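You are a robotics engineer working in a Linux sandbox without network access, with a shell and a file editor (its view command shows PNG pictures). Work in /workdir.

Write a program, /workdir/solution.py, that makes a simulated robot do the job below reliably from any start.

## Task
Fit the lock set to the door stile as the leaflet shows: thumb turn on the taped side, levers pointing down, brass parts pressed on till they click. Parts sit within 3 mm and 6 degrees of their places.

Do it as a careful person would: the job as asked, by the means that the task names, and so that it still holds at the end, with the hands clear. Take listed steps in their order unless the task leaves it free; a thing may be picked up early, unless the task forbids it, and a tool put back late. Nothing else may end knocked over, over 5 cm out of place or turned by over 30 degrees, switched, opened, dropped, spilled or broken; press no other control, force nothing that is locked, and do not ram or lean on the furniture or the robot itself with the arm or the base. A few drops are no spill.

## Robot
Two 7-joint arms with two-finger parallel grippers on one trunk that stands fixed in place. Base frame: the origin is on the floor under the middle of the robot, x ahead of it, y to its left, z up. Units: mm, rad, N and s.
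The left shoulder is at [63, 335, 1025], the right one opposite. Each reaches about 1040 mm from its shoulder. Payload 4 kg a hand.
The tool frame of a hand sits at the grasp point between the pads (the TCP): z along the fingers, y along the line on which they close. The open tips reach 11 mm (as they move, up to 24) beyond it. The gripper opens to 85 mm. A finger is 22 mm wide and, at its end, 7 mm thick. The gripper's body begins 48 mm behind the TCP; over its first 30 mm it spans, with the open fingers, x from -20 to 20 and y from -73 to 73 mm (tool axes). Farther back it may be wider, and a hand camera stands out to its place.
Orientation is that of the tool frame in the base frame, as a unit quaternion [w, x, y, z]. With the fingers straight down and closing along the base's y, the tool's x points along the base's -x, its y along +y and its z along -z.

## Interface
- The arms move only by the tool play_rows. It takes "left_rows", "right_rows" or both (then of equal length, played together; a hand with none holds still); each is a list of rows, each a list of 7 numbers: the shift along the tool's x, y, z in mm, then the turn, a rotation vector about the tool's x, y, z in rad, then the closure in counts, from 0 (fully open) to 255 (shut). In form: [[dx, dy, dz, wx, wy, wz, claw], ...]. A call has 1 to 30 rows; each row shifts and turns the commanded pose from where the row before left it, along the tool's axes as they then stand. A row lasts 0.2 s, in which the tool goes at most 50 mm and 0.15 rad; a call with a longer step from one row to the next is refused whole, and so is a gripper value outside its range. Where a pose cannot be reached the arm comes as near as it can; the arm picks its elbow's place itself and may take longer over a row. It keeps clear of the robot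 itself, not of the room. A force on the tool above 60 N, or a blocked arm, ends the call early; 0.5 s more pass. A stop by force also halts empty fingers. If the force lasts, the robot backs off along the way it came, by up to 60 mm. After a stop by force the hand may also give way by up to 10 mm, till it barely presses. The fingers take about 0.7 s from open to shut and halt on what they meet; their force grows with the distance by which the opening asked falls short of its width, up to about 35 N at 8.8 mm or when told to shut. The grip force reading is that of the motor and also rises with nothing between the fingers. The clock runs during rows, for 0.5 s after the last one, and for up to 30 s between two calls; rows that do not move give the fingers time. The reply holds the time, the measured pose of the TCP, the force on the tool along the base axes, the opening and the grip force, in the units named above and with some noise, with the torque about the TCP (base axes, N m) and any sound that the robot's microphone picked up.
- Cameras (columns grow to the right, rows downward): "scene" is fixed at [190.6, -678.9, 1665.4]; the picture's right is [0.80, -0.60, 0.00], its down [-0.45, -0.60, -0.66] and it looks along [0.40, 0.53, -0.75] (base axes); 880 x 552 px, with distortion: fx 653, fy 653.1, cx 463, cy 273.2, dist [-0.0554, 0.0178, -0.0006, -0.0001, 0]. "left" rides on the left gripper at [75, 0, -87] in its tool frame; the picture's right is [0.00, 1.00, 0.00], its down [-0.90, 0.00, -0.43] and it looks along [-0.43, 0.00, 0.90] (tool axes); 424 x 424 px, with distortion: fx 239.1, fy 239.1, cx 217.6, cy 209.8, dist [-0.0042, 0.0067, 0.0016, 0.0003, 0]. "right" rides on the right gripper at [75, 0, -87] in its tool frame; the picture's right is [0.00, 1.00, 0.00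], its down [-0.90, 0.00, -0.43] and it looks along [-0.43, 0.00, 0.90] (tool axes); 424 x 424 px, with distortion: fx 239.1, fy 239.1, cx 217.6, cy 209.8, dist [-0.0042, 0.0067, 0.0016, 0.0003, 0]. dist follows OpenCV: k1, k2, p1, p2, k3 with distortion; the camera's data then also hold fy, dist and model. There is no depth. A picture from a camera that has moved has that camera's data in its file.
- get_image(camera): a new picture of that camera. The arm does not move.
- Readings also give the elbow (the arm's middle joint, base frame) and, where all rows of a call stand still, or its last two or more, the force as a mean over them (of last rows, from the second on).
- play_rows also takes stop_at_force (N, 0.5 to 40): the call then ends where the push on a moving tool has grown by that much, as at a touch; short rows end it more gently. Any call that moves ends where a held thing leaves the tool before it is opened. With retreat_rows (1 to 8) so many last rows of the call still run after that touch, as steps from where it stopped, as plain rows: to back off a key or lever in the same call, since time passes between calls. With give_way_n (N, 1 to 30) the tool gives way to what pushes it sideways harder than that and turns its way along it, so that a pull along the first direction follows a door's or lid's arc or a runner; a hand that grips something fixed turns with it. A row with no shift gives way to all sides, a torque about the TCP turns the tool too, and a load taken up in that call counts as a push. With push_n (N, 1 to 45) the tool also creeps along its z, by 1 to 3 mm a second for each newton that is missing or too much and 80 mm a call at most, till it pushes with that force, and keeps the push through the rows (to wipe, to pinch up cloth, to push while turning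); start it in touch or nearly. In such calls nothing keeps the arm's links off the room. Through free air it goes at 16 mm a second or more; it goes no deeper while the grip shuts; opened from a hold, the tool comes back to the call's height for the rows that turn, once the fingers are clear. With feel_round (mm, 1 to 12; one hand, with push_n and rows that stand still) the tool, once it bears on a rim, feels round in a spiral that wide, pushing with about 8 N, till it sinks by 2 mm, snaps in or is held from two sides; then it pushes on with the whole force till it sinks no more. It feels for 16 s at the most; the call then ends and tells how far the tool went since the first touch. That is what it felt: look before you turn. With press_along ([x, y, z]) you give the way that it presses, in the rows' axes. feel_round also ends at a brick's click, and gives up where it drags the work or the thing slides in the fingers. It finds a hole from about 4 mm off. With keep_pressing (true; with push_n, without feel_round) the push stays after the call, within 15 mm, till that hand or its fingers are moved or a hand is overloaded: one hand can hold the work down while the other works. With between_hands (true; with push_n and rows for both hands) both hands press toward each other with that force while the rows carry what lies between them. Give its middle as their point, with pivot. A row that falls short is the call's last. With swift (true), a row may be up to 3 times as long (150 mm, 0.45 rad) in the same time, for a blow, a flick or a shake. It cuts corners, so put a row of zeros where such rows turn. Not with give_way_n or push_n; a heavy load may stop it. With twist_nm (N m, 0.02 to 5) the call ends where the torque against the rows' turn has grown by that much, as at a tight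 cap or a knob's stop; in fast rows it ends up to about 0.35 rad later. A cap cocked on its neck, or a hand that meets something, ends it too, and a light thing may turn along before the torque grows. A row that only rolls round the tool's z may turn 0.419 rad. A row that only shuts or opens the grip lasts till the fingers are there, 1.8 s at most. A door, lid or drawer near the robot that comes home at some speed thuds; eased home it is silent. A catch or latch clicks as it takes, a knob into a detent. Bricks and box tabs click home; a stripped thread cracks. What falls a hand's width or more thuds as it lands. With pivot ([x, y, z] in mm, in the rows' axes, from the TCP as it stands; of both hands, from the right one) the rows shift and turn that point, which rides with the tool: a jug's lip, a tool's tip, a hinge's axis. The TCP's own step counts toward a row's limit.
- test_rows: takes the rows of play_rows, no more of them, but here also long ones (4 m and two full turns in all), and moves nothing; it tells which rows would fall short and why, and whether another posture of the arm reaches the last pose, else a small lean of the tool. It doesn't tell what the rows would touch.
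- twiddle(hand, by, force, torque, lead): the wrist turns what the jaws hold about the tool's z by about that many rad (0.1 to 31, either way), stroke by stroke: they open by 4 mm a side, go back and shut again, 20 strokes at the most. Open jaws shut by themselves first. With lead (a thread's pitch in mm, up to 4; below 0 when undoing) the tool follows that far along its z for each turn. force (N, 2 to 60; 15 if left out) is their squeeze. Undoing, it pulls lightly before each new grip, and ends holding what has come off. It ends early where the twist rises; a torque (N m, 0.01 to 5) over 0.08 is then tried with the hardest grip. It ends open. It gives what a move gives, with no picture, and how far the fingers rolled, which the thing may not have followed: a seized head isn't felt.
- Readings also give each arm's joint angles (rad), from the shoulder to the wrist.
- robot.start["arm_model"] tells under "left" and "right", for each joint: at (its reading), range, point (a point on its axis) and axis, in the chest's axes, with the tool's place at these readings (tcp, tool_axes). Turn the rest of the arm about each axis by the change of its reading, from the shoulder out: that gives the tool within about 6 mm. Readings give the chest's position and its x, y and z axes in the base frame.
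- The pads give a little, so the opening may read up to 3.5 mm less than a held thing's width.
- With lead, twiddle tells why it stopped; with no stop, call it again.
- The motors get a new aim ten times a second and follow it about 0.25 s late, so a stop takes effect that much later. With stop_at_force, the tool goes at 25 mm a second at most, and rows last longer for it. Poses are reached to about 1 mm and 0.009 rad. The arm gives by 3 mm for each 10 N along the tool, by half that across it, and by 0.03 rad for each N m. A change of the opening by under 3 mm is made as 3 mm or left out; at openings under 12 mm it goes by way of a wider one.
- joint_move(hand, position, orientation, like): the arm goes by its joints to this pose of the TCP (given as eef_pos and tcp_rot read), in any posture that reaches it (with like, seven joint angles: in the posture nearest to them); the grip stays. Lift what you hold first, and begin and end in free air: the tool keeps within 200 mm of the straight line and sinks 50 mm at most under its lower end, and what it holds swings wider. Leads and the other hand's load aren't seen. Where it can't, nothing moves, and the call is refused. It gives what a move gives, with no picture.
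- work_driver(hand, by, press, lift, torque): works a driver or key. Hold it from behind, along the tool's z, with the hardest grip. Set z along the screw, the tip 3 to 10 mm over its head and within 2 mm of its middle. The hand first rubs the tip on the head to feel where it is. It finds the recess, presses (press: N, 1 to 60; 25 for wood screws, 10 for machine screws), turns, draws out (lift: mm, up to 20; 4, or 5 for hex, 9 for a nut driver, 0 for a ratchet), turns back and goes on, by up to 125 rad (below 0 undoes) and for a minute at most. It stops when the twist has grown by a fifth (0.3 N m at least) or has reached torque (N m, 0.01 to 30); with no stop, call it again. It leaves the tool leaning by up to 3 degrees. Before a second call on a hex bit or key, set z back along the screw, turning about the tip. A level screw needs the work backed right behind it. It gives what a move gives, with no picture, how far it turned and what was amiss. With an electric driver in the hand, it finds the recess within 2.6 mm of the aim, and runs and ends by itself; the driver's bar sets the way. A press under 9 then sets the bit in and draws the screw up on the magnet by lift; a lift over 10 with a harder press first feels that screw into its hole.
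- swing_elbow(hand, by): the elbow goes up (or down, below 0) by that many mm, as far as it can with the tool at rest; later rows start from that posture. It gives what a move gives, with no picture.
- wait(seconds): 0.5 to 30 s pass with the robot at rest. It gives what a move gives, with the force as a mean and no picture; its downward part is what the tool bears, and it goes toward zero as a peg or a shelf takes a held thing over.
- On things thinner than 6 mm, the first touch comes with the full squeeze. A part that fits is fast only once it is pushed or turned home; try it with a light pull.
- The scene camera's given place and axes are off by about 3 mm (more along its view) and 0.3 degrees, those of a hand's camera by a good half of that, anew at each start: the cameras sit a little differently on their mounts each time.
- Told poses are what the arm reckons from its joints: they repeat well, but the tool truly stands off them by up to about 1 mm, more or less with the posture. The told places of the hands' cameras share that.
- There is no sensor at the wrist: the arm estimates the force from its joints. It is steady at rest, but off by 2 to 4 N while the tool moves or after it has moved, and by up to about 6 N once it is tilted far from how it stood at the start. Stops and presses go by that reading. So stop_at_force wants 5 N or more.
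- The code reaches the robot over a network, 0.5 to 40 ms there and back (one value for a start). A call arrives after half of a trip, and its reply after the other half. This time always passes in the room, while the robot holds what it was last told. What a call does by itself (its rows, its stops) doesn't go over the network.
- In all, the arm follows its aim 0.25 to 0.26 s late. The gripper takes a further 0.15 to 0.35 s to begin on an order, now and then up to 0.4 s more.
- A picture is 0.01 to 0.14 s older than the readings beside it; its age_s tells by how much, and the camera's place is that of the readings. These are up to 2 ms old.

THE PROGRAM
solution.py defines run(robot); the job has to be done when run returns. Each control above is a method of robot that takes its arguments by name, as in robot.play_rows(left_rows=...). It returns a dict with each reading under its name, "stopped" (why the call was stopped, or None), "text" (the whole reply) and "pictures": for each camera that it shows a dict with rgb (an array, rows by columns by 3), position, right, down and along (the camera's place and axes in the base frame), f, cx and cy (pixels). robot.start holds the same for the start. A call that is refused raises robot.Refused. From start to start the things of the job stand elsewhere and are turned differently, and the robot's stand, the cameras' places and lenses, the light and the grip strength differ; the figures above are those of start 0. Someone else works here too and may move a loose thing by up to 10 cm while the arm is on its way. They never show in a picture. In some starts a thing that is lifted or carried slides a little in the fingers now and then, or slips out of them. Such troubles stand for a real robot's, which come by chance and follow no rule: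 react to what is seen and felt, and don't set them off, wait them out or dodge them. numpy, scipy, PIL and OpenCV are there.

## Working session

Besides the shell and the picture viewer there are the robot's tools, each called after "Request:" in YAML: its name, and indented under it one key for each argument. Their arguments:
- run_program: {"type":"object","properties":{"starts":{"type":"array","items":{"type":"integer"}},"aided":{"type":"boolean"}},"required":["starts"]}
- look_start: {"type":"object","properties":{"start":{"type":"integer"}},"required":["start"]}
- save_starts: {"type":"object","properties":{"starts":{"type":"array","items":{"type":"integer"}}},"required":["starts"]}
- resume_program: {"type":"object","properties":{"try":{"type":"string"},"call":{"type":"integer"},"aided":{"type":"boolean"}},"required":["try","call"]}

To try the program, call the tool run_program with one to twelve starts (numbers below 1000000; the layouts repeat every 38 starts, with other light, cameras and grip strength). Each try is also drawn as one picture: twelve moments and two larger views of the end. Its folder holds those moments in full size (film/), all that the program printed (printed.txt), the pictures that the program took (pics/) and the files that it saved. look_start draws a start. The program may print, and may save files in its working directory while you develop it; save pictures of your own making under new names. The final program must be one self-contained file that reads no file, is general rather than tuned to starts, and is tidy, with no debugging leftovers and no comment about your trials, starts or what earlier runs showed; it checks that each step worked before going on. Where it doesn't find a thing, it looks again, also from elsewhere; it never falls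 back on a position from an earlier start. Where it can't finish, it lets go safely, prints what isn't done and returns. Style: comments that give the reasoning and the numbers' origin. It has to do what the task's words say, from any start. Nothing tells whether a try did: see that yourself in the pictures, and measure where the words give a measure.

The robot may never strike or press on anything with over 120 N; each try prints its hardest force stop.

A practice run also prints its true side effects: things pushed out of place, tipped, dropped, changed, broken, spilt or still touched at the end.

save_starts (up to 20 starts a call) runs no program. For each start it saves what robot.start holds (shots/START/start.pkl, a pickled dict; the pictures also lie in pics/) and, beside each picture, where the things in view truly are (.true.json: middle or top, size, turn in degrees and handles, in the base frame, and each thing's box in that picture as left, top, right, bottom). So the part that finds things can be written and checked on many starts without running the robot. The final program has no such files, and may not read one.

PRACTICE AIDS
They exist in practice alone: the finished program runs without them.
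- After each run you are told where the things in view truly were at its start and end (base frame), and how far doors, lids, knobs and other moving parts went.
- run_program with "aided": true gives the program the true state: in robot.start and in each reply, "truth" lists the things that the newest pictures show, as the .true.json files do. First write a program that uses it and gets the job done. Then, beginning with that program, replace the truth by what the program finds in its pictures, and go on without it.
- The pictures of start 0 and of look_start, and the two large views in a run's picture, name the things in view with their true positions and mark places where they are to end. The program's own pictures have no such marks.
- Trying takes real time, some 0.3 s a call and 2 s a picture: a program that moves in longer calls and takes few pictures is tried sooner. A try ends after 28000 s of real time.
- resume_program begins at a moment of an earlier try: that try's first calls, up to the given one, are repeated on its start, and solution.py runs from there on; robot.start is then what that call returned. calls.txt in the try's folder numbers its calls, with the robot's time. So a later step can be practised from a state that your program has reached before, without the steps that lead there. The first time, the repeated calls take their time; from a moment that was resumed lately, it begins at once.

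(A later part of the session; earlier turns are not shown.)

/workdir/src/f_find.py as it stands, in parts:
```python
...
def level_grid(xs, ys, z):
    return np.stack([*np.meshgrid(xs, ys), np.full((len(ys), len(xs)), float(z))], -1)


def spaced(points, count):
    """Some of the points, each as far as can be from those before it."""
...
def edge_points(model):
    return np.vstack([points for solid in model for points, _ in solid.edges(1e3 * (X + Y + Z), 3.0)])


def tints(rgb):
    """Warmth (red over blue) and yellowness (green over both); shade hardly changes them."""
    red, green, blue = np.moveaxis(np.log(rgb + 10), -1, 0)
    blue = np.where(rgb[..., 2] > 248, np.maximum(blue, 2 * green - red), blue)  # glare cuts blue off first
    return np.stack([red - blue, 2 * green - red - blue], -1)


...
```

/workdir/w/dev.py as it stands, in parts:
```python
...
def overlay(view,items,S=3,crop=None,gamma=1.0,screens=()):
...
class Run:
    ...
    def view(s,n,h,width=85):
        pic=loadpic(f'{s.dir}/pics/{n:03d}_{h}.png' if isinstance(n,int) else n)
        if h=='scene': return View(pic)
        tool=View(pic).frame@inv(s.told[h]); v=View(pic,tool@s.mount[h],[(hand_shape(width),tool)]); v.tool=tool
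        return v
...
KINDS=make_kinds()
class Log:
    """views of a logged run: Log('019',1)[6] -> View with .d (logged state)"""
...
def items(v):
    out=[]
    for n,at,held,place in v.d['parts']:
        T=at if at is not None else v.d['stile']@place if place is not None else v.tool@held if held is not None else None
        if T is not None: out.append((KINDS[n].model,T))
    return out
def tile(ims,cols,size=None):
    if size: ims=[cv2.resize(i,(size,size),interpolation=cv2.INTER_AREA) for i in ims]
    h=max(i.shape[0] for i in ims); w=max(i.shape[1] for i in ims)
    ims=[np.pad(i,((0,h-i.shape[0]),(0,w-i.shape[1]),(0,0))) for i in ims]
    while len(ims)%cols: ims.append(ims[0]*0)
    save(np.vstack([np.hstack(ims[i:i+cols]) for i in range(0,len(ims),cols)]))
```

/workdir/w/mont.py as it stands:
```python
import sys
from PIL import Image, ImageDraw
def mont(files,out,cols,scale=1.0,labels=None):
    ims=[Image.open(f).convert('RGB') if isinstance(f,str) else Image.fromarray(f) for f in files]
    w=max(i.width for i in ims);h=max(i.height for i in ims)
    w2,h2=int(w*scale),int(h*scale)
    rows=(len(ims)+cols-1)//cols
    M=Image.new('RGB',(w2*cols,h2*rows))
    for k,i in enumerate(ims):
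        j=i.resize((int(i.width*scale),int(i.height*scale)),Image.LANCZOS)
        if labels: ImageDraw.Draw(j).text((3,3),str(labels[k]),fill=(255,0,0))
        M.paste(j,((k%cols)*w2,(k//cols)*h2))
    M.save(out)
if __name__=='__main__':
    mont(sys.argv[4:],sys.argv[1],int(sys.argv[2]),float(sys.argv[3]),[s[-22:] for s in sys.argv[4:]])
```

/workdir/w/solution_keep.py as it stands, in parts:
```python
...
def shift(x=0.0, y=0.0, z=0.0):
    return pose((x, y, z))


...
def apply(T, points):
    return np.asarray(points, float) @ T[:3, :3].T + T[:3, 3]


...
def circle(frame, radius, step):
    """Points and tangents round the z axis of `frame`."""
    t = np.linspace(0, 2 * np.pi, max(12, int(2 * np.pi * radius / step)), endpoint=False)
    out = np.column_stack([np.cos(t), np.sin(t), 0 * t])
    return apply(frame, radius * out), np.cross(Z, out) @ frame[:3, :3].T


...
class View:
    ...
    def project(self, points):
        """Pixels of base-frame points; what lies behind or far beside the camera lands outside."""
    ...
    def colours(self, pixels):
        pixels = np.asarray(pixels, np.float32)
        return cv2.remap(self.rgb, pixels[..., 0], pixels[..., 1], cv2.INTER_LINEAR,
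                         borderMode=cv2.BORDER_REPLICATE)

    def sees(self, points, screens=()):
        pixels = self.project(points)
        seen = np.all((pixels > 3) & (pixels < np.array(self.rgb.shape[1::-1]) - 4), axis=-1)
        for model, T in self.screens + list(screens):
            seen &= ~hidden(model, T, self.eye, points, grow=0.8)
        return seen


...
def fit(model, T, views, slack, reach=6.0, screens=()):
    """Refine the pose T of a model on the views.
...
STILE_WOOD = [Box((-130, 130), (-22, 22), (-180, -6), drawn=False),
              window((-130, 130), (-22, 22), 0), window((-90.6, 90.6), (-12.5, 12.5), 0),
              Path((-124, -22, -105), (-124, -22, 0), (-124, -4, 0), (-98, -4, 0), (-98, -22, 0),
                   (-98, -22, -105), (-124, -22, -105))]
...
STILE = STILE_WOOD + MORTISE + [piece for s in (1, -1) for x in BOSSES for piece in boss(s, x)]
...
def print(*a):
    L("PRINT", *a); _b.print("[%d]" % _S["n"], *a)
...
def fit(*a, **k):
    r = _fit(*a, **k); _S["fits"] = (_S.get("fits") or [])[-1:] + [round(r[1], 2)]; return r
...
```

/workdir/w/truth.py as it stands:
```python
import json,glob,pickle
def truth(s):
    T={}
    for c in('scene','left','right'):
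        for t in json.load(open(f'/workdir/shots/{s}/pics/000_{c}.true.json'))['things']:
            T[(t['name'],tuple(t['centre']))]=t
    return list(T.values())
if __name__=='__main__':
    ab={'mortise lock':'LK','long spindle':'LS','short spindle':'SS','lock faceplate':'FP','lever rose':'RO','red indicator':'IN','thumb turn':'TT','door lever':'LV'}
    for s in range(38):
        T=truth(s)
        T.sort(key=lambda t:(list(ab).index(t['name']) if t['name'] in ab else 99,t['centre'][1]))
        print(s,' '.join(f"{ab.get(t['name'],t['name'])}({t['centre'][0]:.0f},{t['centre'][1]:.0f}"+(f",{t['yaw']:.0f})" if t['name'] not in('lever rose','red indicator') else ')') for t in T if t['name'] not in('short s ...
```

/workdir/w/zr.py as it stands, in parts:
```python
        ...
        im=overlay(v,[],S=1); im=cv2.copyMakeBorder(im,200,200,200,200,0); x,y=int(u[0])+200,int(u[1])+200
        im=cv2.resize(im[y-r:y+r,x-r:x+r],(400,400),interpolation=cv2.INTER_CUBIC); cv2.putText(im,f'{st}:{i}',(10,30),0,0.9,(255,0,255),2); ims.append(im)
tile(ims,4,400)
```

View /workdir/w/m.png

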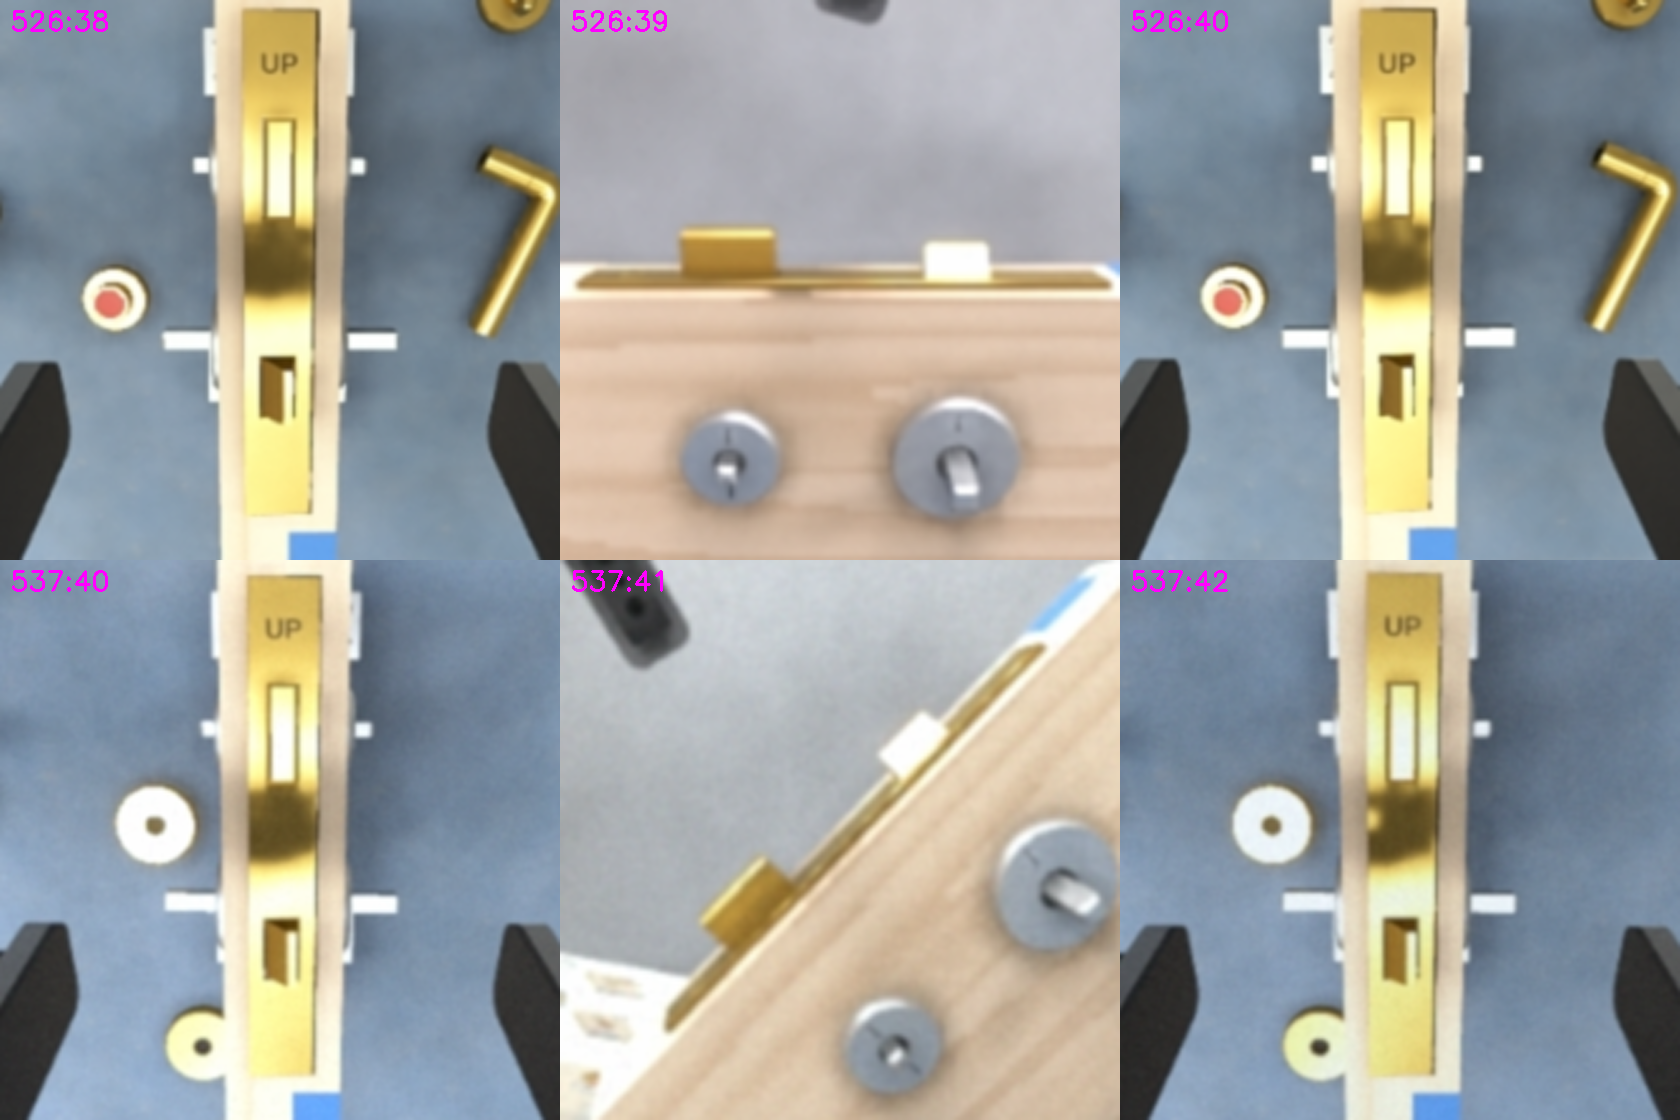

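```bash
cd /workdir; sed -n '1,/^class Lie/p' src/f_find.py; grep -n "def tip_reach" -A5 src/*.py
```

```text
# ---------------------------------------------------------------------------
# Finding.  Colour tells roughly where a thing may lie, its edges tell exactly.
# ---------------------------------------------------------------------------

def ramp(values, low, high):
    """0 at `low`, 1 at `high`."""
    return np.clip((values - low) / (high - low), 0, 1)


def level_grid(xs, ys, z):
    return np.stack([*np.meshgrid(xs, ys), np.full((len(ys), len(xs)), float(z))], -1)


def spaced(points, count):
    """Some of the points, each as far as can be from those before it."""
    chosen, far = [], -np.linalg.norm(points - points.mean(0), axis=1)
    for _ in range(count):
        chosen.append(points[far.argmax()])
        away = np.linalg.norm(points - chosen[-1], axis=1)
        far = away if len(chosen) == 1 else np.minimum(far, away)
    return np.array(chosen)


def edge_points(model):
    return np.vstack([points for solid in model for points, _ in solid.edges(1e3 * (X + Y + Z), 3.0)])


def tints(rgb):
    """Warmth (red over blue) and yellowness (green over both); shade hardly changes them."""
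    red, green, blue = np.moveaxis(np.log(rgb + 10), -1, 0)
    blue = np.where(rgb[..., 2] > 248, np.maximum(blue, 2 * green - red), blue)  # glare cuts blue off first
    return np.stack([red - blue, 2 * green - red - blue], -1)


def on_bench(stile, points, margin):
    """Which points lie over the bench, at least `margin` from its edges."""
    level = apply(inv(stile), points)[..., :2]
    return np.all((level > BENCH.low[:2] + margin) & (level < BENCH.high[:2] - margin), axis=-1)


class Chart:
    """A view laid flat on the bench, with what its colours say.

    Against the blue bench, steel has a warmth of 0.15 to 0.3, the more the bluer the bench comes
    out, and wood at least 0.2 above that.  Yellowness is 0 for steel, 0.07 for wood, up to 0.5 for
    brass and under -0.15 for red.  The maps hold 1 for yes, -1 for no and 0 where the bench isn't seen.
    """

    CELL = 2.0

    def __init__(self, view, stile, screens):
        self.view, self.screens = view, screens
        self.corner = stile[:2, 3] - (500, 800)
        points = level_grid(*(self.corner[i] + np.arange(0, size, self.CELL) for i, size in enumerate((1100, 1600))), BENCH_Z)
        self.seen = on_bench(stile, points, 5)
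        self.seen[self.seen] = view.sees(points[self.seen], screens)
        tint = tints(view.colours(view.project(points)))
        shown = tint[self.seen] if self.seen.any() else np.zeros((1, 2))
        bench = np.median(shown[shown[:, 0] <= np.percentile(shown[:, 0], 10) + 0.06], axis=0)
        warmth, yellow = np.moveaxis(tint - bench, -1, 0)
        steel = np.clip(0.11 - 0.5 * bench[0], 0.15, 0.3)
        thing = ramp(warmth, 0.32 * steel, 0.7 * steel)
        wood = ramp(warmth - steel, 0.12, 0.25) * ramp(np.abs(yellow - 0.09 * warmth), 0.2, 0.1)
        shares = {"thing": thing, "metal": thing * (1 - wood), "red": ramp(yellow, -0.05, -0.15)}
        self.maps = {name: ((2 * share - 1) * self.seen).astype(np.float32) for name, share in shares.items()}
        # Places to search: every 3 mm, as a spindle is 6 mm wide.
        places = level_grid(*(self.corner[i] + np.arange(0, size, 3.0) for i, size in enumerate((1100, 1600))), BENCH_Z)
        self.places = places[on_bench(stile, places, 0)]

    def read(self, name, points):
        eye = self.view.eye
        stretch = (eye[2] - BENCH_Z) / np.maximum(eye[2] - points[..., 2:], 1)
        cells = np.rint((eye[:2] + (points[..., :2] - eye[:2]) * stretch - self.corner) / self.CELL).astype(int)
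        rows, columns = self.seen.shape
        return self.maps[name][np.clip(cells[..., 1], 0, rows - 1), np.clip(cells[..., 0], 0, columns - 1)]


class Lie:
src/d_models.py:20:def tip_reach(width):
src/d_models.py-21-    """How far the finger tips stand beyond the TCP: they swing on 57 mm links, from 11 to 24 mm."""
src/d_models.py-22-    return np.sqrt(57.15 ** 2 - (width / 2 - 4.9) ** 2) - 32.6
src/d_models.py-23-
src/d_models.py-24-
src/d_models.py-25-def hand_shape(width):
```

```bash
cd /workdir/w; cat > br.py <<'E'
from dev import *
import glob
res={}
def brassy(view, model, T, stile, screens):
    edges = apply(T, spaced(edge_points(model), 40))
    probes = np.vstack([edges.mean(0) + s * (edges - edges.mean(0)) for s in (0.85,)])
    probes = probes[view.sees(probes, screens)]
    wood = apply(stile, level_grid(np.linspace(-90, 125, 10), (-18, 18), 0).reshape(-1, 3))
    wood = wood[view.sees(wood)]
    if len(probes)<3 or len(wood)<3: return np.nan
    y, w = (tints(view.colours(view.project(p[None])))[0, :, 1] for p in (probes, wood))
    return round(float(np.percentile(y, 75) - np.median(w)),2), round(float(np.percentile(y,75)),2)
for f in sorted(glob.glob('/workdir/runs/0[35][02]_*/cases.pkl')):
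    run,st=f.split('/')[-2].split('_start')
    if run not in ('050','032'): continue
    lg=Log(run,st)
    for c in pickle.load(open(f,'rb')):
        if c['f']=='out' and c['kind']=='rose':
            v=lg[c['pic']]; s=v.d['stile']
            res.setdefault(c['kind'],[]).append((brassy(v,KINDS[c['kind']].model,s@c['place'],s,[(STILE_WOOD,s)]),run,st,c['pic'],c['truth'] and c['truth'][0][2]))
for k,r in res.items(): r.sort(); print(k,len(r)); print(*r[:12],sep='\n')
E
python br.py
```

```text
rose 81
((-0.06, 0.0), '050', '534', 75, 745.0)
((-0.06, 0.01), '032', '535', 85, 863.0)
((-0.05, 0.0), '050', '534', 71, 745.0)
((-0.05, 0.0), '050', '534', 73, 745.0)
((-0.05, 0.01), '050', '534', 69, 745.0)
((-0.03, 0.07), '032', '525', 66, 863.0)
((-0.02, 0.06), '050', '536', 77, 863.0)
((0.01, 0.05), '050', '542', 82, 863.0)
((0.02, 0.05), '050', '544', 75, 863.0)
((0.04, 0.1), '050', '540', 69, 863.0)
((0.05, 0.12), '032', '535', 83, 863.0)
((0.05, 0.13), '032', '526', 74, 863.0)
```

```bash
cd /workdir/w; python - <<'E'
from dev import *
ims=[]
for run,st,i in (('050',534,75),('032',535,85),('032',525,66),('050',536,77),('050',542,82),('050',544,75),('050',540,69),('050',534,69)):
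    lg=Log(run,st); v=lg[i]
    c=[c for c in pickle.load(open(lg.dir+'/cases.pkl','rb')) if c['f']=='out' and c['pic']==i][0]; p=(v.d['stile']@c['place'])[:3,3]
    u=v.project(p); r=int(50*239/np.linalg.norm(v.eye-p))
    im=overlay(v,[],S=1); im=cv2.copyMakeBorder(im,300,300,300,300,0); x,y=int(u[0])+300,int(u[1])+300
    im=cv2.resize(im[y-r:y+r,x-r:x+r],(360,360),interpolation=cv2.INTER_CUBIC); cv2.putText(im,f'{st}:{i}',(10,30),0,0.9,(255,0,255),2); ims.append(im)
tile(ims,4,360)
E
```

```text
(no output)
```

View /workdir/w/m.png

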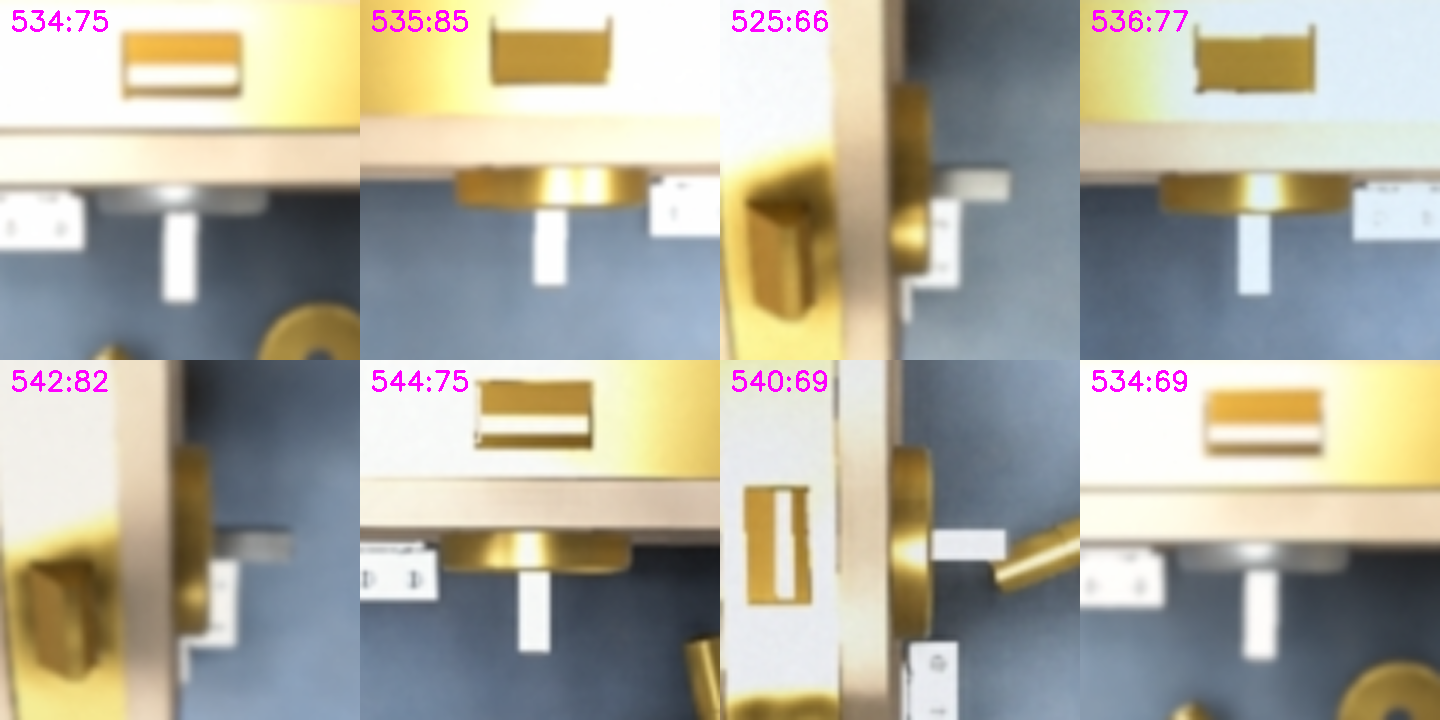

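```bash
cd /workdir/w; cat > br.py <<'E'
from dev import *
import glob
res={}
def brassy(view, T):
    probes = apply(T, circle(shift(z=5), 16, 4)[0])
    t = tints(view.colours(view.project(probes[None])))[0]
    return round(float(np.percentile(t[:,1], 75)),2), round(float(np.percentile(t[:,0],75)),2)
for f in sorted(glob.glob('/workdir/runs/0[235][028]_*/cases.pkl')):
    run,st=f.split('/')[-2].split('_start')
    if run not in ('050','032','028'): continue
    lg=Log(run,st)
    for c in pickle.load(open(f,'rb')):
        if c['f']=='out' and c['kind'] in('rose','indicator','thumb turn'):
            v=lg[c['pic']]; s=fit(STILE,v.d['stile'],[v],(2,2,2,.1,.1,.5),reach=5)[0]
            res.setdefault(c['kind'],[]).append((brassy(v,s@c['place']),run,st,c['pic'],c['out'] if c['out']=='lost' else round(float(c['out']),1)))
for k,r in res.items(): r.sort(); print(k,len(r)); print(*r[:13 if k=='rose' else 4],sep='\n')
E
python br.py
```

```text
indicator 51
((0.43, 0.97), '032', '524', 47, -0.1)
((0.43, 0.97), '050', '544', 47, -0.2)
((0.43, 0.98), '032', '532', 47, 0.1)
((0.43, 0.98), '050', '524', 47, -0.1)
thumb turn 44
((0.4, 0.9), '032', '524', 57, 0.6)
((0.4, 0.95), '050', '544', 55, 0.3)
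((0.42, 0.9), '050', '524', 58, 0.6)
((0.43, 0.91), '050', '538', 56, 0.5)
rose 105
((-0.04, 0.09), '032', '524', 86, -0.5)
((-0.03, 0.08), '032', '524', 90, -0.3)
((-0.03, 0.09), '032', '524', 84, -0.3)
((-0.02, 0.11), '032', '524', 92, -0.8)
((-0.02, 0.12), '032', '524', 88, -0.8)
((0.02, 0.02), '050', '534', 71, -1.6)
((0.02, 0.03), '050', '534', 69, -1.7)
((0.02, 0.03), '050', '534', 73, -1.5)
((0.02, 0.03), '050', '534', 75, -1.6)
((0.4, 0.96), '050', '544', 64, 0.3)
((0.4, 0.97), '050', '544', 66, -0.3)
((0.41, 0.9), '032', '524', 68, 0.5)
((0.42, 0.91), '050', '524', 69, 0.4)
```

```bash
cd /workdir; wc -l src/*.py; cat src/j_job.py
```

```text
    81 src/a_geom.py
   274 src/c_vision.py
   135 src/d_models.py
   528 src/e_arm.py
   213 src/f_find.py
   183 src/g_parts.py
   181 src/h_bench.py
   158 src/i_plan.py
    83 src/i_watch.py
   417 src/j_job.py
  2253 total
# ---------------------------------------------------------------------------
# The job.
# ---------------------------------------------------------------------------

LEFT, RIGHT = 1, -1  # the faces of the stile; the tape is on the right one


class Step:
    """A part's place in the stile's frame, its number in the leaflet and the spindle that it goes over."""

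    def __init__(self, number, title, place, over=None):
        self.number, self.title, self.place, self.over = number, title, place, over
        self.side = int(np.sign(round(place[1, 3])))
        self.kind = title.removeprefix("left ").removeprefix("right ")


# The lock's forend lies under the 3 mm faceplate, a lever on its 10 mm rose.
STEPS = [Step(2, "lock", shift(z=-3)),
         Step(3, "long spindle", seat(RIGHT, LEVER_X) @ shift(z=-HALF_THICK)),
         Step(3, "short spindle", seat(RIGHT, TURN_X) @ shift(z=-HALF_THICK)),
         Step(4, "faceplate", np.eye(4)),
         Step(5, "indicator", seat(LEFT, TURN_X), "short spindle"),
         Step(6, "thumb turn", seat(RIGHT, TURN_X), "short spindle"),
         Step(7, "right rose", seat(RIGHT, LEVER_X), "long spindle"),
         Step(7, "left rose", seat(LEFT, LEVER_X), "long spindle"),
         Step(8, "right lever", seat(RIGHT, LEVER_X) @ shift(z=10), "long spindle"),
         Step(8, "left lever", seat(LEFT, LEVER_X) @ shift(z=10), "long spindle")]


class Job:
    def __init__(self, robot):
        self.rig = Rig(robot)
        self.bench = Bench(self.rig)
        self.parts = {}  # by step

    # -- holding --

    def grasp(self, part, arm, grip, at):
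        """Shut the fingers on a part that is `at` a pose."""
        arm.open_to(0)
        arm.rest()
        if not arm.holds(grip.width) and (grip.reach is grip.T or arm.width < grip.width):
            raise Trouble(f"the fingers shut to {arm.width:.0f} mm, not to {grip.width:.0f}")
        # The pads centre the part and square it up; only its place along them is as it was seen.
        off = inv(arm.at) @ at @ grip.T
        part.arm, part.grip = arm, grip
        self.note_hold(part, shift(off[0, 3], 0, off[2, 3]) @ turn(Y, rotvec(off)[1]) @ inv(grip.T))

    def note_hold(self, part, held):
        part.held, part.arm.load = held, placed(held, part.kind.balls)

    def check_hold(self, part):
        if not part.arm.holds(part.grip.width):
            raise Trouble("it slipped out of the fingers")

    def let_go(self, arm, width):
        arm.open_to(width + LEEWAY)
        arm.load = np.zeros((0, 4))
        arm.withdraw()

    # -- from the bench to a hand --

    def pick(self, part, planner):
        """Take a part up, unless a closer look shows that it no longer lies as planned for."""
        plan = planner.pick(part.at)
        if plan is None:
            raise Trouble("no hand can get at it")
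        _, arm, grip, T = plan
        part.failures.append((arm, grip))
        arm.other.park()
        arm.withdraw()
        arm.open_to(OPEN)
        arm.travel(T @ shift(z=-HOVER), approach(T, NEAR, 0))
        for distance in (NEAR, 0):
            self.bench.refresh(arm.look(), part, anew=distance > 0)
            if part.at is None:
                return
            planned = T
            T = min((part.at @ like @ grip.reach for like in part.kind.turns), key=lambda pose_: gap(pose_, planned)[1])
            length, angle = gap(T, planned)
            if length > 25 or angle > 0.4 or np.isinf(planner.way_down(arm, T, grip)):
                return
            arm.open_to(grip.width + LEEWAY)
            arm.glide(T @ shift(z=-NEAR))
        part.doubted = False
        if arm.creep(T, 8) and arm.creep(T, 8) and gap(arm.at, T)[0] > 2.5:
            raise Trouble("the fingers met something")
        arm.settle(T, 0.8)
        part.doubted = True
        self.grasp(part, arm, grip, T @ inv(grip.T))
        part.doubted = False
        part.failures.pop()
        self.bench.forget(part)
        *_, aside, up, arm.haven = planner.way_out(arm)
        if gap(arm.aimed, aside)[0] > 10:
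            arm.glide(shift(z=3) @ arm.aimed)
            arm.glide(aside, step=8)
        arm.glide(up, step=10)
        arm.withdraw()
        self.check_hold(part)
        if part.kind.name == "rose" and part.disturbed and is_flipped(arm.look(), arm.at @ part.held):
            flipped = part.held @ shift(z=10) @ UPSIDE_DOWN
            part.grip, like = min(itertools.product(part.kind.grips, part.kind.turns),
                                  key=lambda pair: gap(flipped @ pair[1] @ pair[0].T, np.eye(4))[1])
            self.note_hold(part, flipped @ like)

    def hand_over(self, part, meeting):
        _, tool, like, grip = meeting
        giver, taker, width = part.arm, part.arm.other, part.grip.width
        part.misses += 1
        taker.park()
        giver.travel(tool, approach(tool, 70))
        T = giver.at @ part.held @ like @ grip.T
        taker.open_to(OPEN)
        taker.travel(T @ shift(z=-80), [T])
        self.check_hold(part)
        # The taker goes by what its own camera sees, as the two arms disagree by up to 2 mm.
        at = held_pose(part, taker.look(), giver.at, (2, 2, 2, 1.5, 1.5, 1.5), []) @ like
        taker.open_to(grip.width + LEEWAY)
        taker.glide(at @ grip.T @ shift(z=-50))
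        if taker.creep(at @ grip.T, 8) and taker.creep(at @ grip.T, 8):
            raise Trouble("the taking hand met something")
        taker.settle(at @ grip.T, 0.8)
        self.grasp(part, taker, grip, at)
        part.misses, giver.haven, taker.haven = 0, tool @ shift(z=-70), taker.aimed
        self.let_go(giver, width)
        giver.park()

    def set_down(self, part, planner):
        arm, grip = part.arm, part.grip
        lie, spot, T = planner.relay(arm, grip)
        arm.other.park()
        arm.travel(T @ shift(z=-HOVER), approach(T, NEAR, 0))
        T = T @ inv(grip.T) @ inv(part.held)
        arm.glide(shift(z=25) @ T)
        if arm.creep(shift(z=-1) @ T):
            arm.creep(shift(z=-1) @ T)
        part.arm, part.misses, part.disturbed = None, 0, True
        self.bench.lay(part, lie, spot)
        self.let_go(arm, grip.width)

    # -- from the hand to its place --

    def touch(self, part, frame, beyond):
        """Creep with the finger tips up to the button of a part at `frame` (stile's frame), and `beyond`.

        Returns the arm and the way that it goes.
        """
        arm, T = touch_pose(self.bench, part, frame)
        route = [self.bench.stile @ pose(80 * frame[:3, 2]) @ T, self.bench.stile @ T]
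        arm.withdraw()
        arm.open_to(OPEN)
        if not len(arm.other.load):
            arm.make_way(route)
        arm.travel(route[0], route[1:])
        T, way = stile_in(self.bench, [arm.look()]) @ T, -(self.bench.stile @ frame)[:3, 2]
        arm.open_to(part.kind.button[1])
        arm.settle(pose(-(part.kind.short + 12) * way) @ T, 0.8)
        arm.tare()
        if not (arm.creep(pose(beyond * way) @ T, 10) and arm.creep(pose(beyond * way) @ T, 10)) and beyond <= 0:
            arm.settle(pose(beyond * way) @ T, 0.5)
        return arm, way

    def back_up(self, spindle, arm):
        """Hold finger tips at a spindle's end, since a light touch slides it through the lock."""
        self.touch(spindle, spindle.place if works_on(arm, spindle.place) else spindle.place @ UPSIDE_DOWN, beyond=-0.3)

    def press_home(self, part, arm, way):
        """Push till it clicks, which the parts do at 15 to 30 N."""
        for force in (24, 38):
            if "snap" not in self.rig.heard:
                arm.push(way, force)
        part.clicked |= "snap" in self.rig.heard

    def line_up(self, part, goal):
        """Hold a part just before its place; returns that place as the holding arm sees it."""
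        arm, kind, stile = part.arm, part.kind, self.bench.stile

        def tool(height):
            return stile @ goal @ shift(z=height) @ inv(part.held)

        def look():
            view = arm.look()
            view.screens.append((kind.model, arm.at @ part.held))
            self.check_hold(part)
            return view

        route = [tool(height) for height in (kind.entry + STAND_OFF, kind.entry, kind.short)]
        arm.other.park()
        arm.travel(shift(y=arm.side * kind.peek) @ route[0], route[1:])
        views = [look()]
        arm.haven = route[0]
        arm.glide(route[0])
        watch(self.bench, arm.other, part, route[1] @ part.held, lambda way: abs(way @ route[1][:3, 1]), route[1:])
        for height in (kind.entry + STAND_OFF, kind.entry):
            arm.glide(tool(height))
            views.append(look())
            stile, across = stile_in(self.bench, views), arm.other.look()
            # The stile is in both hands' pictures, and ties the one to the other.
            seen = stile_in(self.bench, [across], [hand_screen(arm), (kind.model, arm.at @ part.held)])
            hand = seen @ inv(stile) @ arm.at
            self.note_hold(part, inv(hand) @ held_pose(part, across, hand, (1.5, 0.25, 1.5, 0.1, 2, 0.1), [(STILE, seen)]))
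        return stile @ goal

    def feed(self, part, place, height):
        """Slide a lined-up part in as far as a height over its place, feeling round where it meets a rim."""
        arm, reached, feels, post = part.arm, np.inf, 0, part.arm.other.aimed
        arm.settle(place @ shift(z=part.kind.entry) @ inv(part.held))
        arm.tare()
        self.rig.heard.clear()
        for _ in range(10):
            arm.creep(part.brought(place, height or -3))
            if part.off(place)[2] < height + 4:
                return
            # A second stop at one place is a rim, and not the wandering force reading.  A hand that
            # backs the spindle gives way by 2 mm at each stop; that is no headway, and is taken back.
            if part.off(place)[2] > reached - 3:
                feels += 1
                if feels > 3 or np.linalg.norm(part.off(place)[:2]) > 5:
                    break
                given = gap(arm.other.aimed, post)[0]
                if given > 1:
                    arm.glide(pose(given * place[:3, 2]) @ arm.aimed)
                    arm.other.glide(post, step=2)
                arm.rub(-place[:3, 2], 8, feel_round=3)
                # Feeling round leans the hand by up to 7 degrees; that is undone about the mouth.
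                mouth = place @ shift(z=part.kind.mouth)
                lean = rotvec(inv(mouth) @ arm.at @ part.held) * (1, 1, 0)
                arm.glide(mouth @ turn(-lean) @ inv(mouth) @ arm.aimed, step=6)
            reached = part.off(place)[2]
        if part.off(place)[2] > height + 4:
            raise Trouble("it doesn't go in")

    def centre_spindle(self, lever, place):
        """Draw the long spindle back from the bottom of the first lever's socket, 4 mm off its place.

        The second lever jams on it when canted by 9 degrees, and so drags it; canted about a point
        between socket and pads, it puts no side load on it.  Pushed 6 mm aside (about 8 N), the
        lever brakes it in the lock instead, and slides in again without it.
        """
        arm, pivot = lever.arm, lever.held @ shift(z=24)
        cant = min((pivot @ turn(X, angle * DEG) @ inv(pivot) for angle in (9, -9)), key=lambda cant: arm.strain([arm.aimed @ cant]))
        arm.glide(arm.aimed @ cant, step=12)
        arm.rest()
        drawn = lever.off(place)[2] + 4.5
        for _ in range(4):
            if abs(lever.off(place)[2] - drawn) > 0.7:
                arm.glide(lever.brought(place, drawn), step=2)
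                arm.rest()
        arm.glide(arm.aimed @ inv(cant), step=12)
        arm.glide(pose(6 * place[:3, 1]) @ arm.aimed, step=3)
        arm.glide(lever.brought(place, 2), step=2)

    def insert(self, part, step, goal):
        arm, kind = part.arm, part.kind
        place = self.line_up(part, goal)
        way = -place[:3, 2]
        part.misses += 1
        # After a slide the fingers may stand further forward; what they can't push in is pressed later.
        short = next((h for h in kind.short + np.arange(5) if self.rig.room.gap(placed(
            self.bench.stile @ goal @ shift(z=h) @ inv(part.held), hand_balls(part.grip.width)), skip=[part]) > -1), None)
        if short is None:
            raise Trouble("it has slid too far in the fingers")
        capped = any(other.over == step.over and other.side != step.side and other.kind != "rose" and self.parts[other].done
                     for other in STEPS)
        if step.over and not capped:
            self.back_up(self.bench.all(step.over)[0], arm.other)
        post = arm.other.aimed
        if step.kind == "lever" and capped:
            self.feed(part, place, 3)
            self.centre_spindle(part, place)
        else:
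            self.feed(part, place, short)
        if short:
            arm.glide(part.brought(place, short))
        elif kind.clicks:
            self.press_home(part, arm, way)
        else:
            arm.push(way, 10)
        if step.kind == "lever" and not capped:
            # The second lever may or may not shove the spindle to the socket's bottom; this makes it certain.
            arm.other.creep(pose(-6 * way) @ post, 10)
        part.pressed, part.misses = not short, 0
        self.bench.fix(part, goal)
        self.let_go(arm, part.grip.width)
        part.clicked |= "snap" in self.rig.heard

    def secure(self, part):
        """See whether a part is at its place; if not quite, push it the rest of the way with the finger tips."""
        out = stands_out(self.bench, part) if part.pressed or part.clicked else 0
        silent = part.kind.clicks and not part.clicked
        if part.pressed and abs(out) < 2 + 0.4 * min(part.misses, 3) and not (silent and part.misses < 4):
            part.done = True
            return
        if part.misses > 4:
            raise Trouble("it doesn't go home")
        part.misses += 1
        self.rig.heard.clear()
        # A spindle that has gone in too far is pushed back from its other end.
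        overshot = out < -2 and "spindle" in part.kind.name
        arm, way = self.touch(part, part.place @ UPSIDE_DOWN if overshot else part.place, beyond=3 if part.kind.clicks else 0)
        if part.kind.clicks:
            self.press_home(part, arm, way)
        if part.kind.clicks and not part.clicked:
            # It rests on a rim: the faceplate has only half a millimetre of room a side.
            arm.rub(way, 10, circling=2.5)
            self.press_home(part, arm, way)
        part.pressed = True
        arm.withdraw()
        part.clicked |= "snap" in self.rig.heard

    # -- steps --

    def share_out(self):
        """Of two like parts, a rose is best taken on its own side, a lever on the other."""
        for step in STEPS:
            side = -step.side if step.kind == "lever" else step.side
            spare = [part for part in self.bench.all(step.kind) if part not in self.parts.values()]
            self.parts[step] = max(spare, key=lambda part: 0 if part.at is None else side * (part.at - self.bench.stile)[1, 3])

    def next_step(self):
        """In the leaflet's order; within one of its numbers, first the part that lies nearest the stile,
        before the other one is in the way."""
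        def order(step):
            at = self.parts[step].at
            return step.number, 0 if at is None else np.linalg.norm((at - self.bench.stile)[:2, 3])
        return min((step for step in STEPS if not self.parts[step].done), key=order, default=None)

    def advance(self, part, step, planner):
        """Do the next thing that the part needs."""
        if part.place is not None:
            self.secure(part)
        elif part.arm is None and part.at is None:
            self.bench.find(part)
        elif part.arm is None:
            self.pick(part, planner)
        elif part.misses > 1 or "pop" in self.rig.sounds:
            self.set_down(part, planner)
        elif (part.arm, part.grip) in planner.finals:
            self.insert(part, step, planner.way_in(part.arm, part.grip)[1])
        elif planner.meeting(part.arm, part.grip):
            self.hand_over(part, planner.meeting(part.arm, part.grip))
        else:
            self.set_down(part, planner)

    def recover(self, part, step):
        """After trouble: note whether the part is still held, and get the hands into free air."""
        if part.arm is not None:
            arm = part.arm
            arm.rest()
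            if not arm.holds(part.grip.width):
                at = inv(self.bench.stile) @ arm.at @ part.held
                part.arm, part.last, part.disturbed, part.misses = None, arm.at[:3, 3], True, 0
                if gap(at, step.place)[0] < part.kind.entry:
                    self.bench.fix(part, min((step.place @ like for like in part.kind.turns), key=lambda T: gap(T, at)[1]))
        for arm in self.rig.arms:
            if arm is part.arm:
                arm.withdraw()
            else:
                self.let_go(arm, arm.width if arm.claw == 255 else arm.width - LEEWAY)

    def mind_pops(self, spindle):
        """A pop is a brass part coming loose: all that can have done so at that spindle are to be seen to again."""
        if "pop" in self.rig.sounds:
            levers = [step.side for step in STEPS if step.kind == "lever" and self.parts[step].place is not None]
            for step in STEPS:
                if spindle and step.over == spindle and not (step.kind == "rose" and step.side in levers):
                    self.parts[step].pressed = self.parts[step].done = False
                    self.parts[step].misses = 0
        self.rig.sounds.clear()

    def do(self, step):
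        part = self.parts[step]
        planner, troubles = Planner(self.bench, part, step.place), []
        for _ in range(40):
            try:
                self.advance(part, step, planner)
            except Lost:
                self.bench.unfix(part)
            except Trouble as trouble:
                troubles.append(str(trouble))
                print(f"{step.title}: {trouble}")
                self.recover(part, step)
            if part.done or (part.arm is None and "pop" in self.rig.sounds):
                return
            if len(troubles) > 9 or "it wasn't found" in troubles:
                break
        if part.arm is not None:
            self.set_down(part, planner)
        raise Trouble(f"the {step.title} couldn't be fitted")

    def finish(self):
        """Take the hands out of the way."""
        for arm in self.rig.arms:
            try:
                arm.park()
            except Trouble as trouble:
                print(trouble)


def run(robot):
    job = Job(robot)
    try:
        job.bench.survey()
        job.share_out()
        for _ in range(2 * len(STEPS)):
            step = job.next_step()
            if step:
                job.do(step)
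                job.mind_pops(step.over)
    except Trouble as trouble:
        print(f"Stopped: {trouble}")
    job.finish()
    undone = [step.title for step in STEPS if step not in job.parts or not job.parts[step].done]
    undone += [f"{step.title} (no click was heard)" for step, part in job.parts.items()
               if part.done and part.kind.clicks and not part.clicked]
    print("Not done: " + ", ".join(undone) if undone else "The lock set is fitted.")
```

```bash
cd /workdir; cat src/i_watch.py
```

```text
# ---------------------------------------------------------------------------
# Watching the work.  A hand's camera lies in the very plane in which a part slides
# between the pads, so held and fitted parts are measured by the other hand's camera.
# ---------------------------------------------------------------------------

# Slides between the pads that are looked for (tool axes): up to 8 mm and 16 degrees.
SLIDES = spread(8, 0, 8, 1.0, [turn(Y, a * DEG) for a in range(-16, 17)])
STILE_MARKS = spaced(edge_points(STILE_WOOD[1:3]), 30)


def hand_screen(arm, tool=None):
    return hand_shape(arm.width) + HAND_BODY, arm.at if tool is None else tool


def stile_in(bench, views, screens=()):
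    """The stile as an arm sees it from where it is: that cancels the arm's own error of about 1 mm."""
    return fit(STILE, bench.stile, views, (2, 2, 2, 0.1, 0.1, 0.5), reach=5, screens=bench.fitted() + list(screens))[0]


def watch(bench, arm, part, at, merit, tools):
    """Aim an arm's camera at a part that is `at` a pose by the stile.

    `merit` rates a line of sight from 0 to 1; the other hand is at the first of `tools` and will
    go on to the others.
    """
    points = apply(at, part.kind.balls[:, :3])
    middle, hand = points.mean(0), hand_screen(arm.other, tools[0])
    nearest = 200 + np.ptp(points, axis=0).max() / 2
    eyes = [eye for more in (0, 90) for _, eye in eyes_round(middle, nearest + more, range(15, 91, 15))]
    shown = np.array([1 - np.any([hidden(*screen, eye, points, grow=1) for screen in bench.screens(part) + [hand]], 0).mean()
                      for eye in eyes])
    costs = [4 * (1 - merit(unit(eye - middle))) + 3 * (1 - share) + 2 * hidden(*hand, eye, apply(bench.stile, STILE_MARKS)).mean()
             + (np.linalg.norm(eye - middle) - nearest) / 120 + np.linalg.norm(eye - (arm.at @ arm.mount)[:3, 3]) / 1000
             for eye, share in zip(eyes, shown / max(shown.max(), 0.01))]
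    arm.face(middle, zip(costs, eyes), np.vstack([placed(T, arm.other.carried()) for T in tools]))


def settled(model, T, view, near, far, slack, screens):
    """Fit a model among the changes `near` its pose T, unless one of the `far` ones fits clearly better."""
    close, away = (fit(model, scan(model, T, [view], changes, screens), [view], slack, 3.0, screens) for changes in (near, far))
    return away if away[1] > close[1] + 0.06 else close


def held_pose(part, view, tool, slack, screens):
    """Where a view across the pads shows a held part, the hand being at `tool`."""
    pads = shift(z=tip_reach(part.grip.width) - 8)
    model, screens = posed(part.kind.model, inv(pads) @ part.held), [hand_screen(part.arm, tool), *screens]
    T, _ = settled(model, tool @ pads, view, spread(2, min(slack[1], 2), 2, 0.5), SLIDES, slack, screens)
    return T @ inv(pads) @ part.held


def is_flipped(view, at):
    """Whether a rose `at` a pose is the other way round: its hole is in the 2 mm face, which a slanting view shows."""
    rim = fit(ROSE[:1], at, [view], (2, 1, 2, 1, 3, 1), reach=6)[0]
    face, back = (fit([Ring((0, 0, z), Z, 6.3)], rim, [view], (0.7, 0.7, 0.7, 0.1, 0.1, 0.1), reach=3)[1] for z in (9, 1))
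    return back > face


def stands_out(bench, part):
    """How far out of its place a fitted part stands, seen from the side; raises Lost if it isn't there.

    Steel may be as bright as the bench behind it, so it is looked for from up to three sides.
    """
    axis, tried = (bench.stile @ part.place)[:3, 2], []
    # Only a spindle can go in too far.
    heights = np.arange(-8, part.kind.short + 8, 0.5) if "spindle" in part.kind.name else np.arange(0, part.kind.entry, 0.5)
    for _ in range(3):
        arm = min(bench.rig.arms, key=lambda arm: abs(arm.at[:3, 2] @ axis))
        watch(bench, arm, part, bench.stile @ part.place,
              lambda way: (1 - (way @ axis) ** 2) * all(way @ before < 0.85 for before in tried), [arm.other.at])
        view, hand = arm.look(), hand_screen(arm.other)
        stile = stile_in(bench, [view], [hand])
        place, screens = stile @ part.place, [(STILE, stile), hand, *bench.fitted(but=part)]
        T, share = settled(part.kind.model, place, view, [shift(z=z) for z in heights if abs(z) < 2],
                           [shift(z=z) for z in heights], (0.7, 0.7, 1.5, 0.5, 0.5, 1), screens)
        if share > 0.25:
            return (inv(place) @ T)[2, 3]
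        tried.append(unit(view.eye - place[:3, 3]))
    raise Lost()
```

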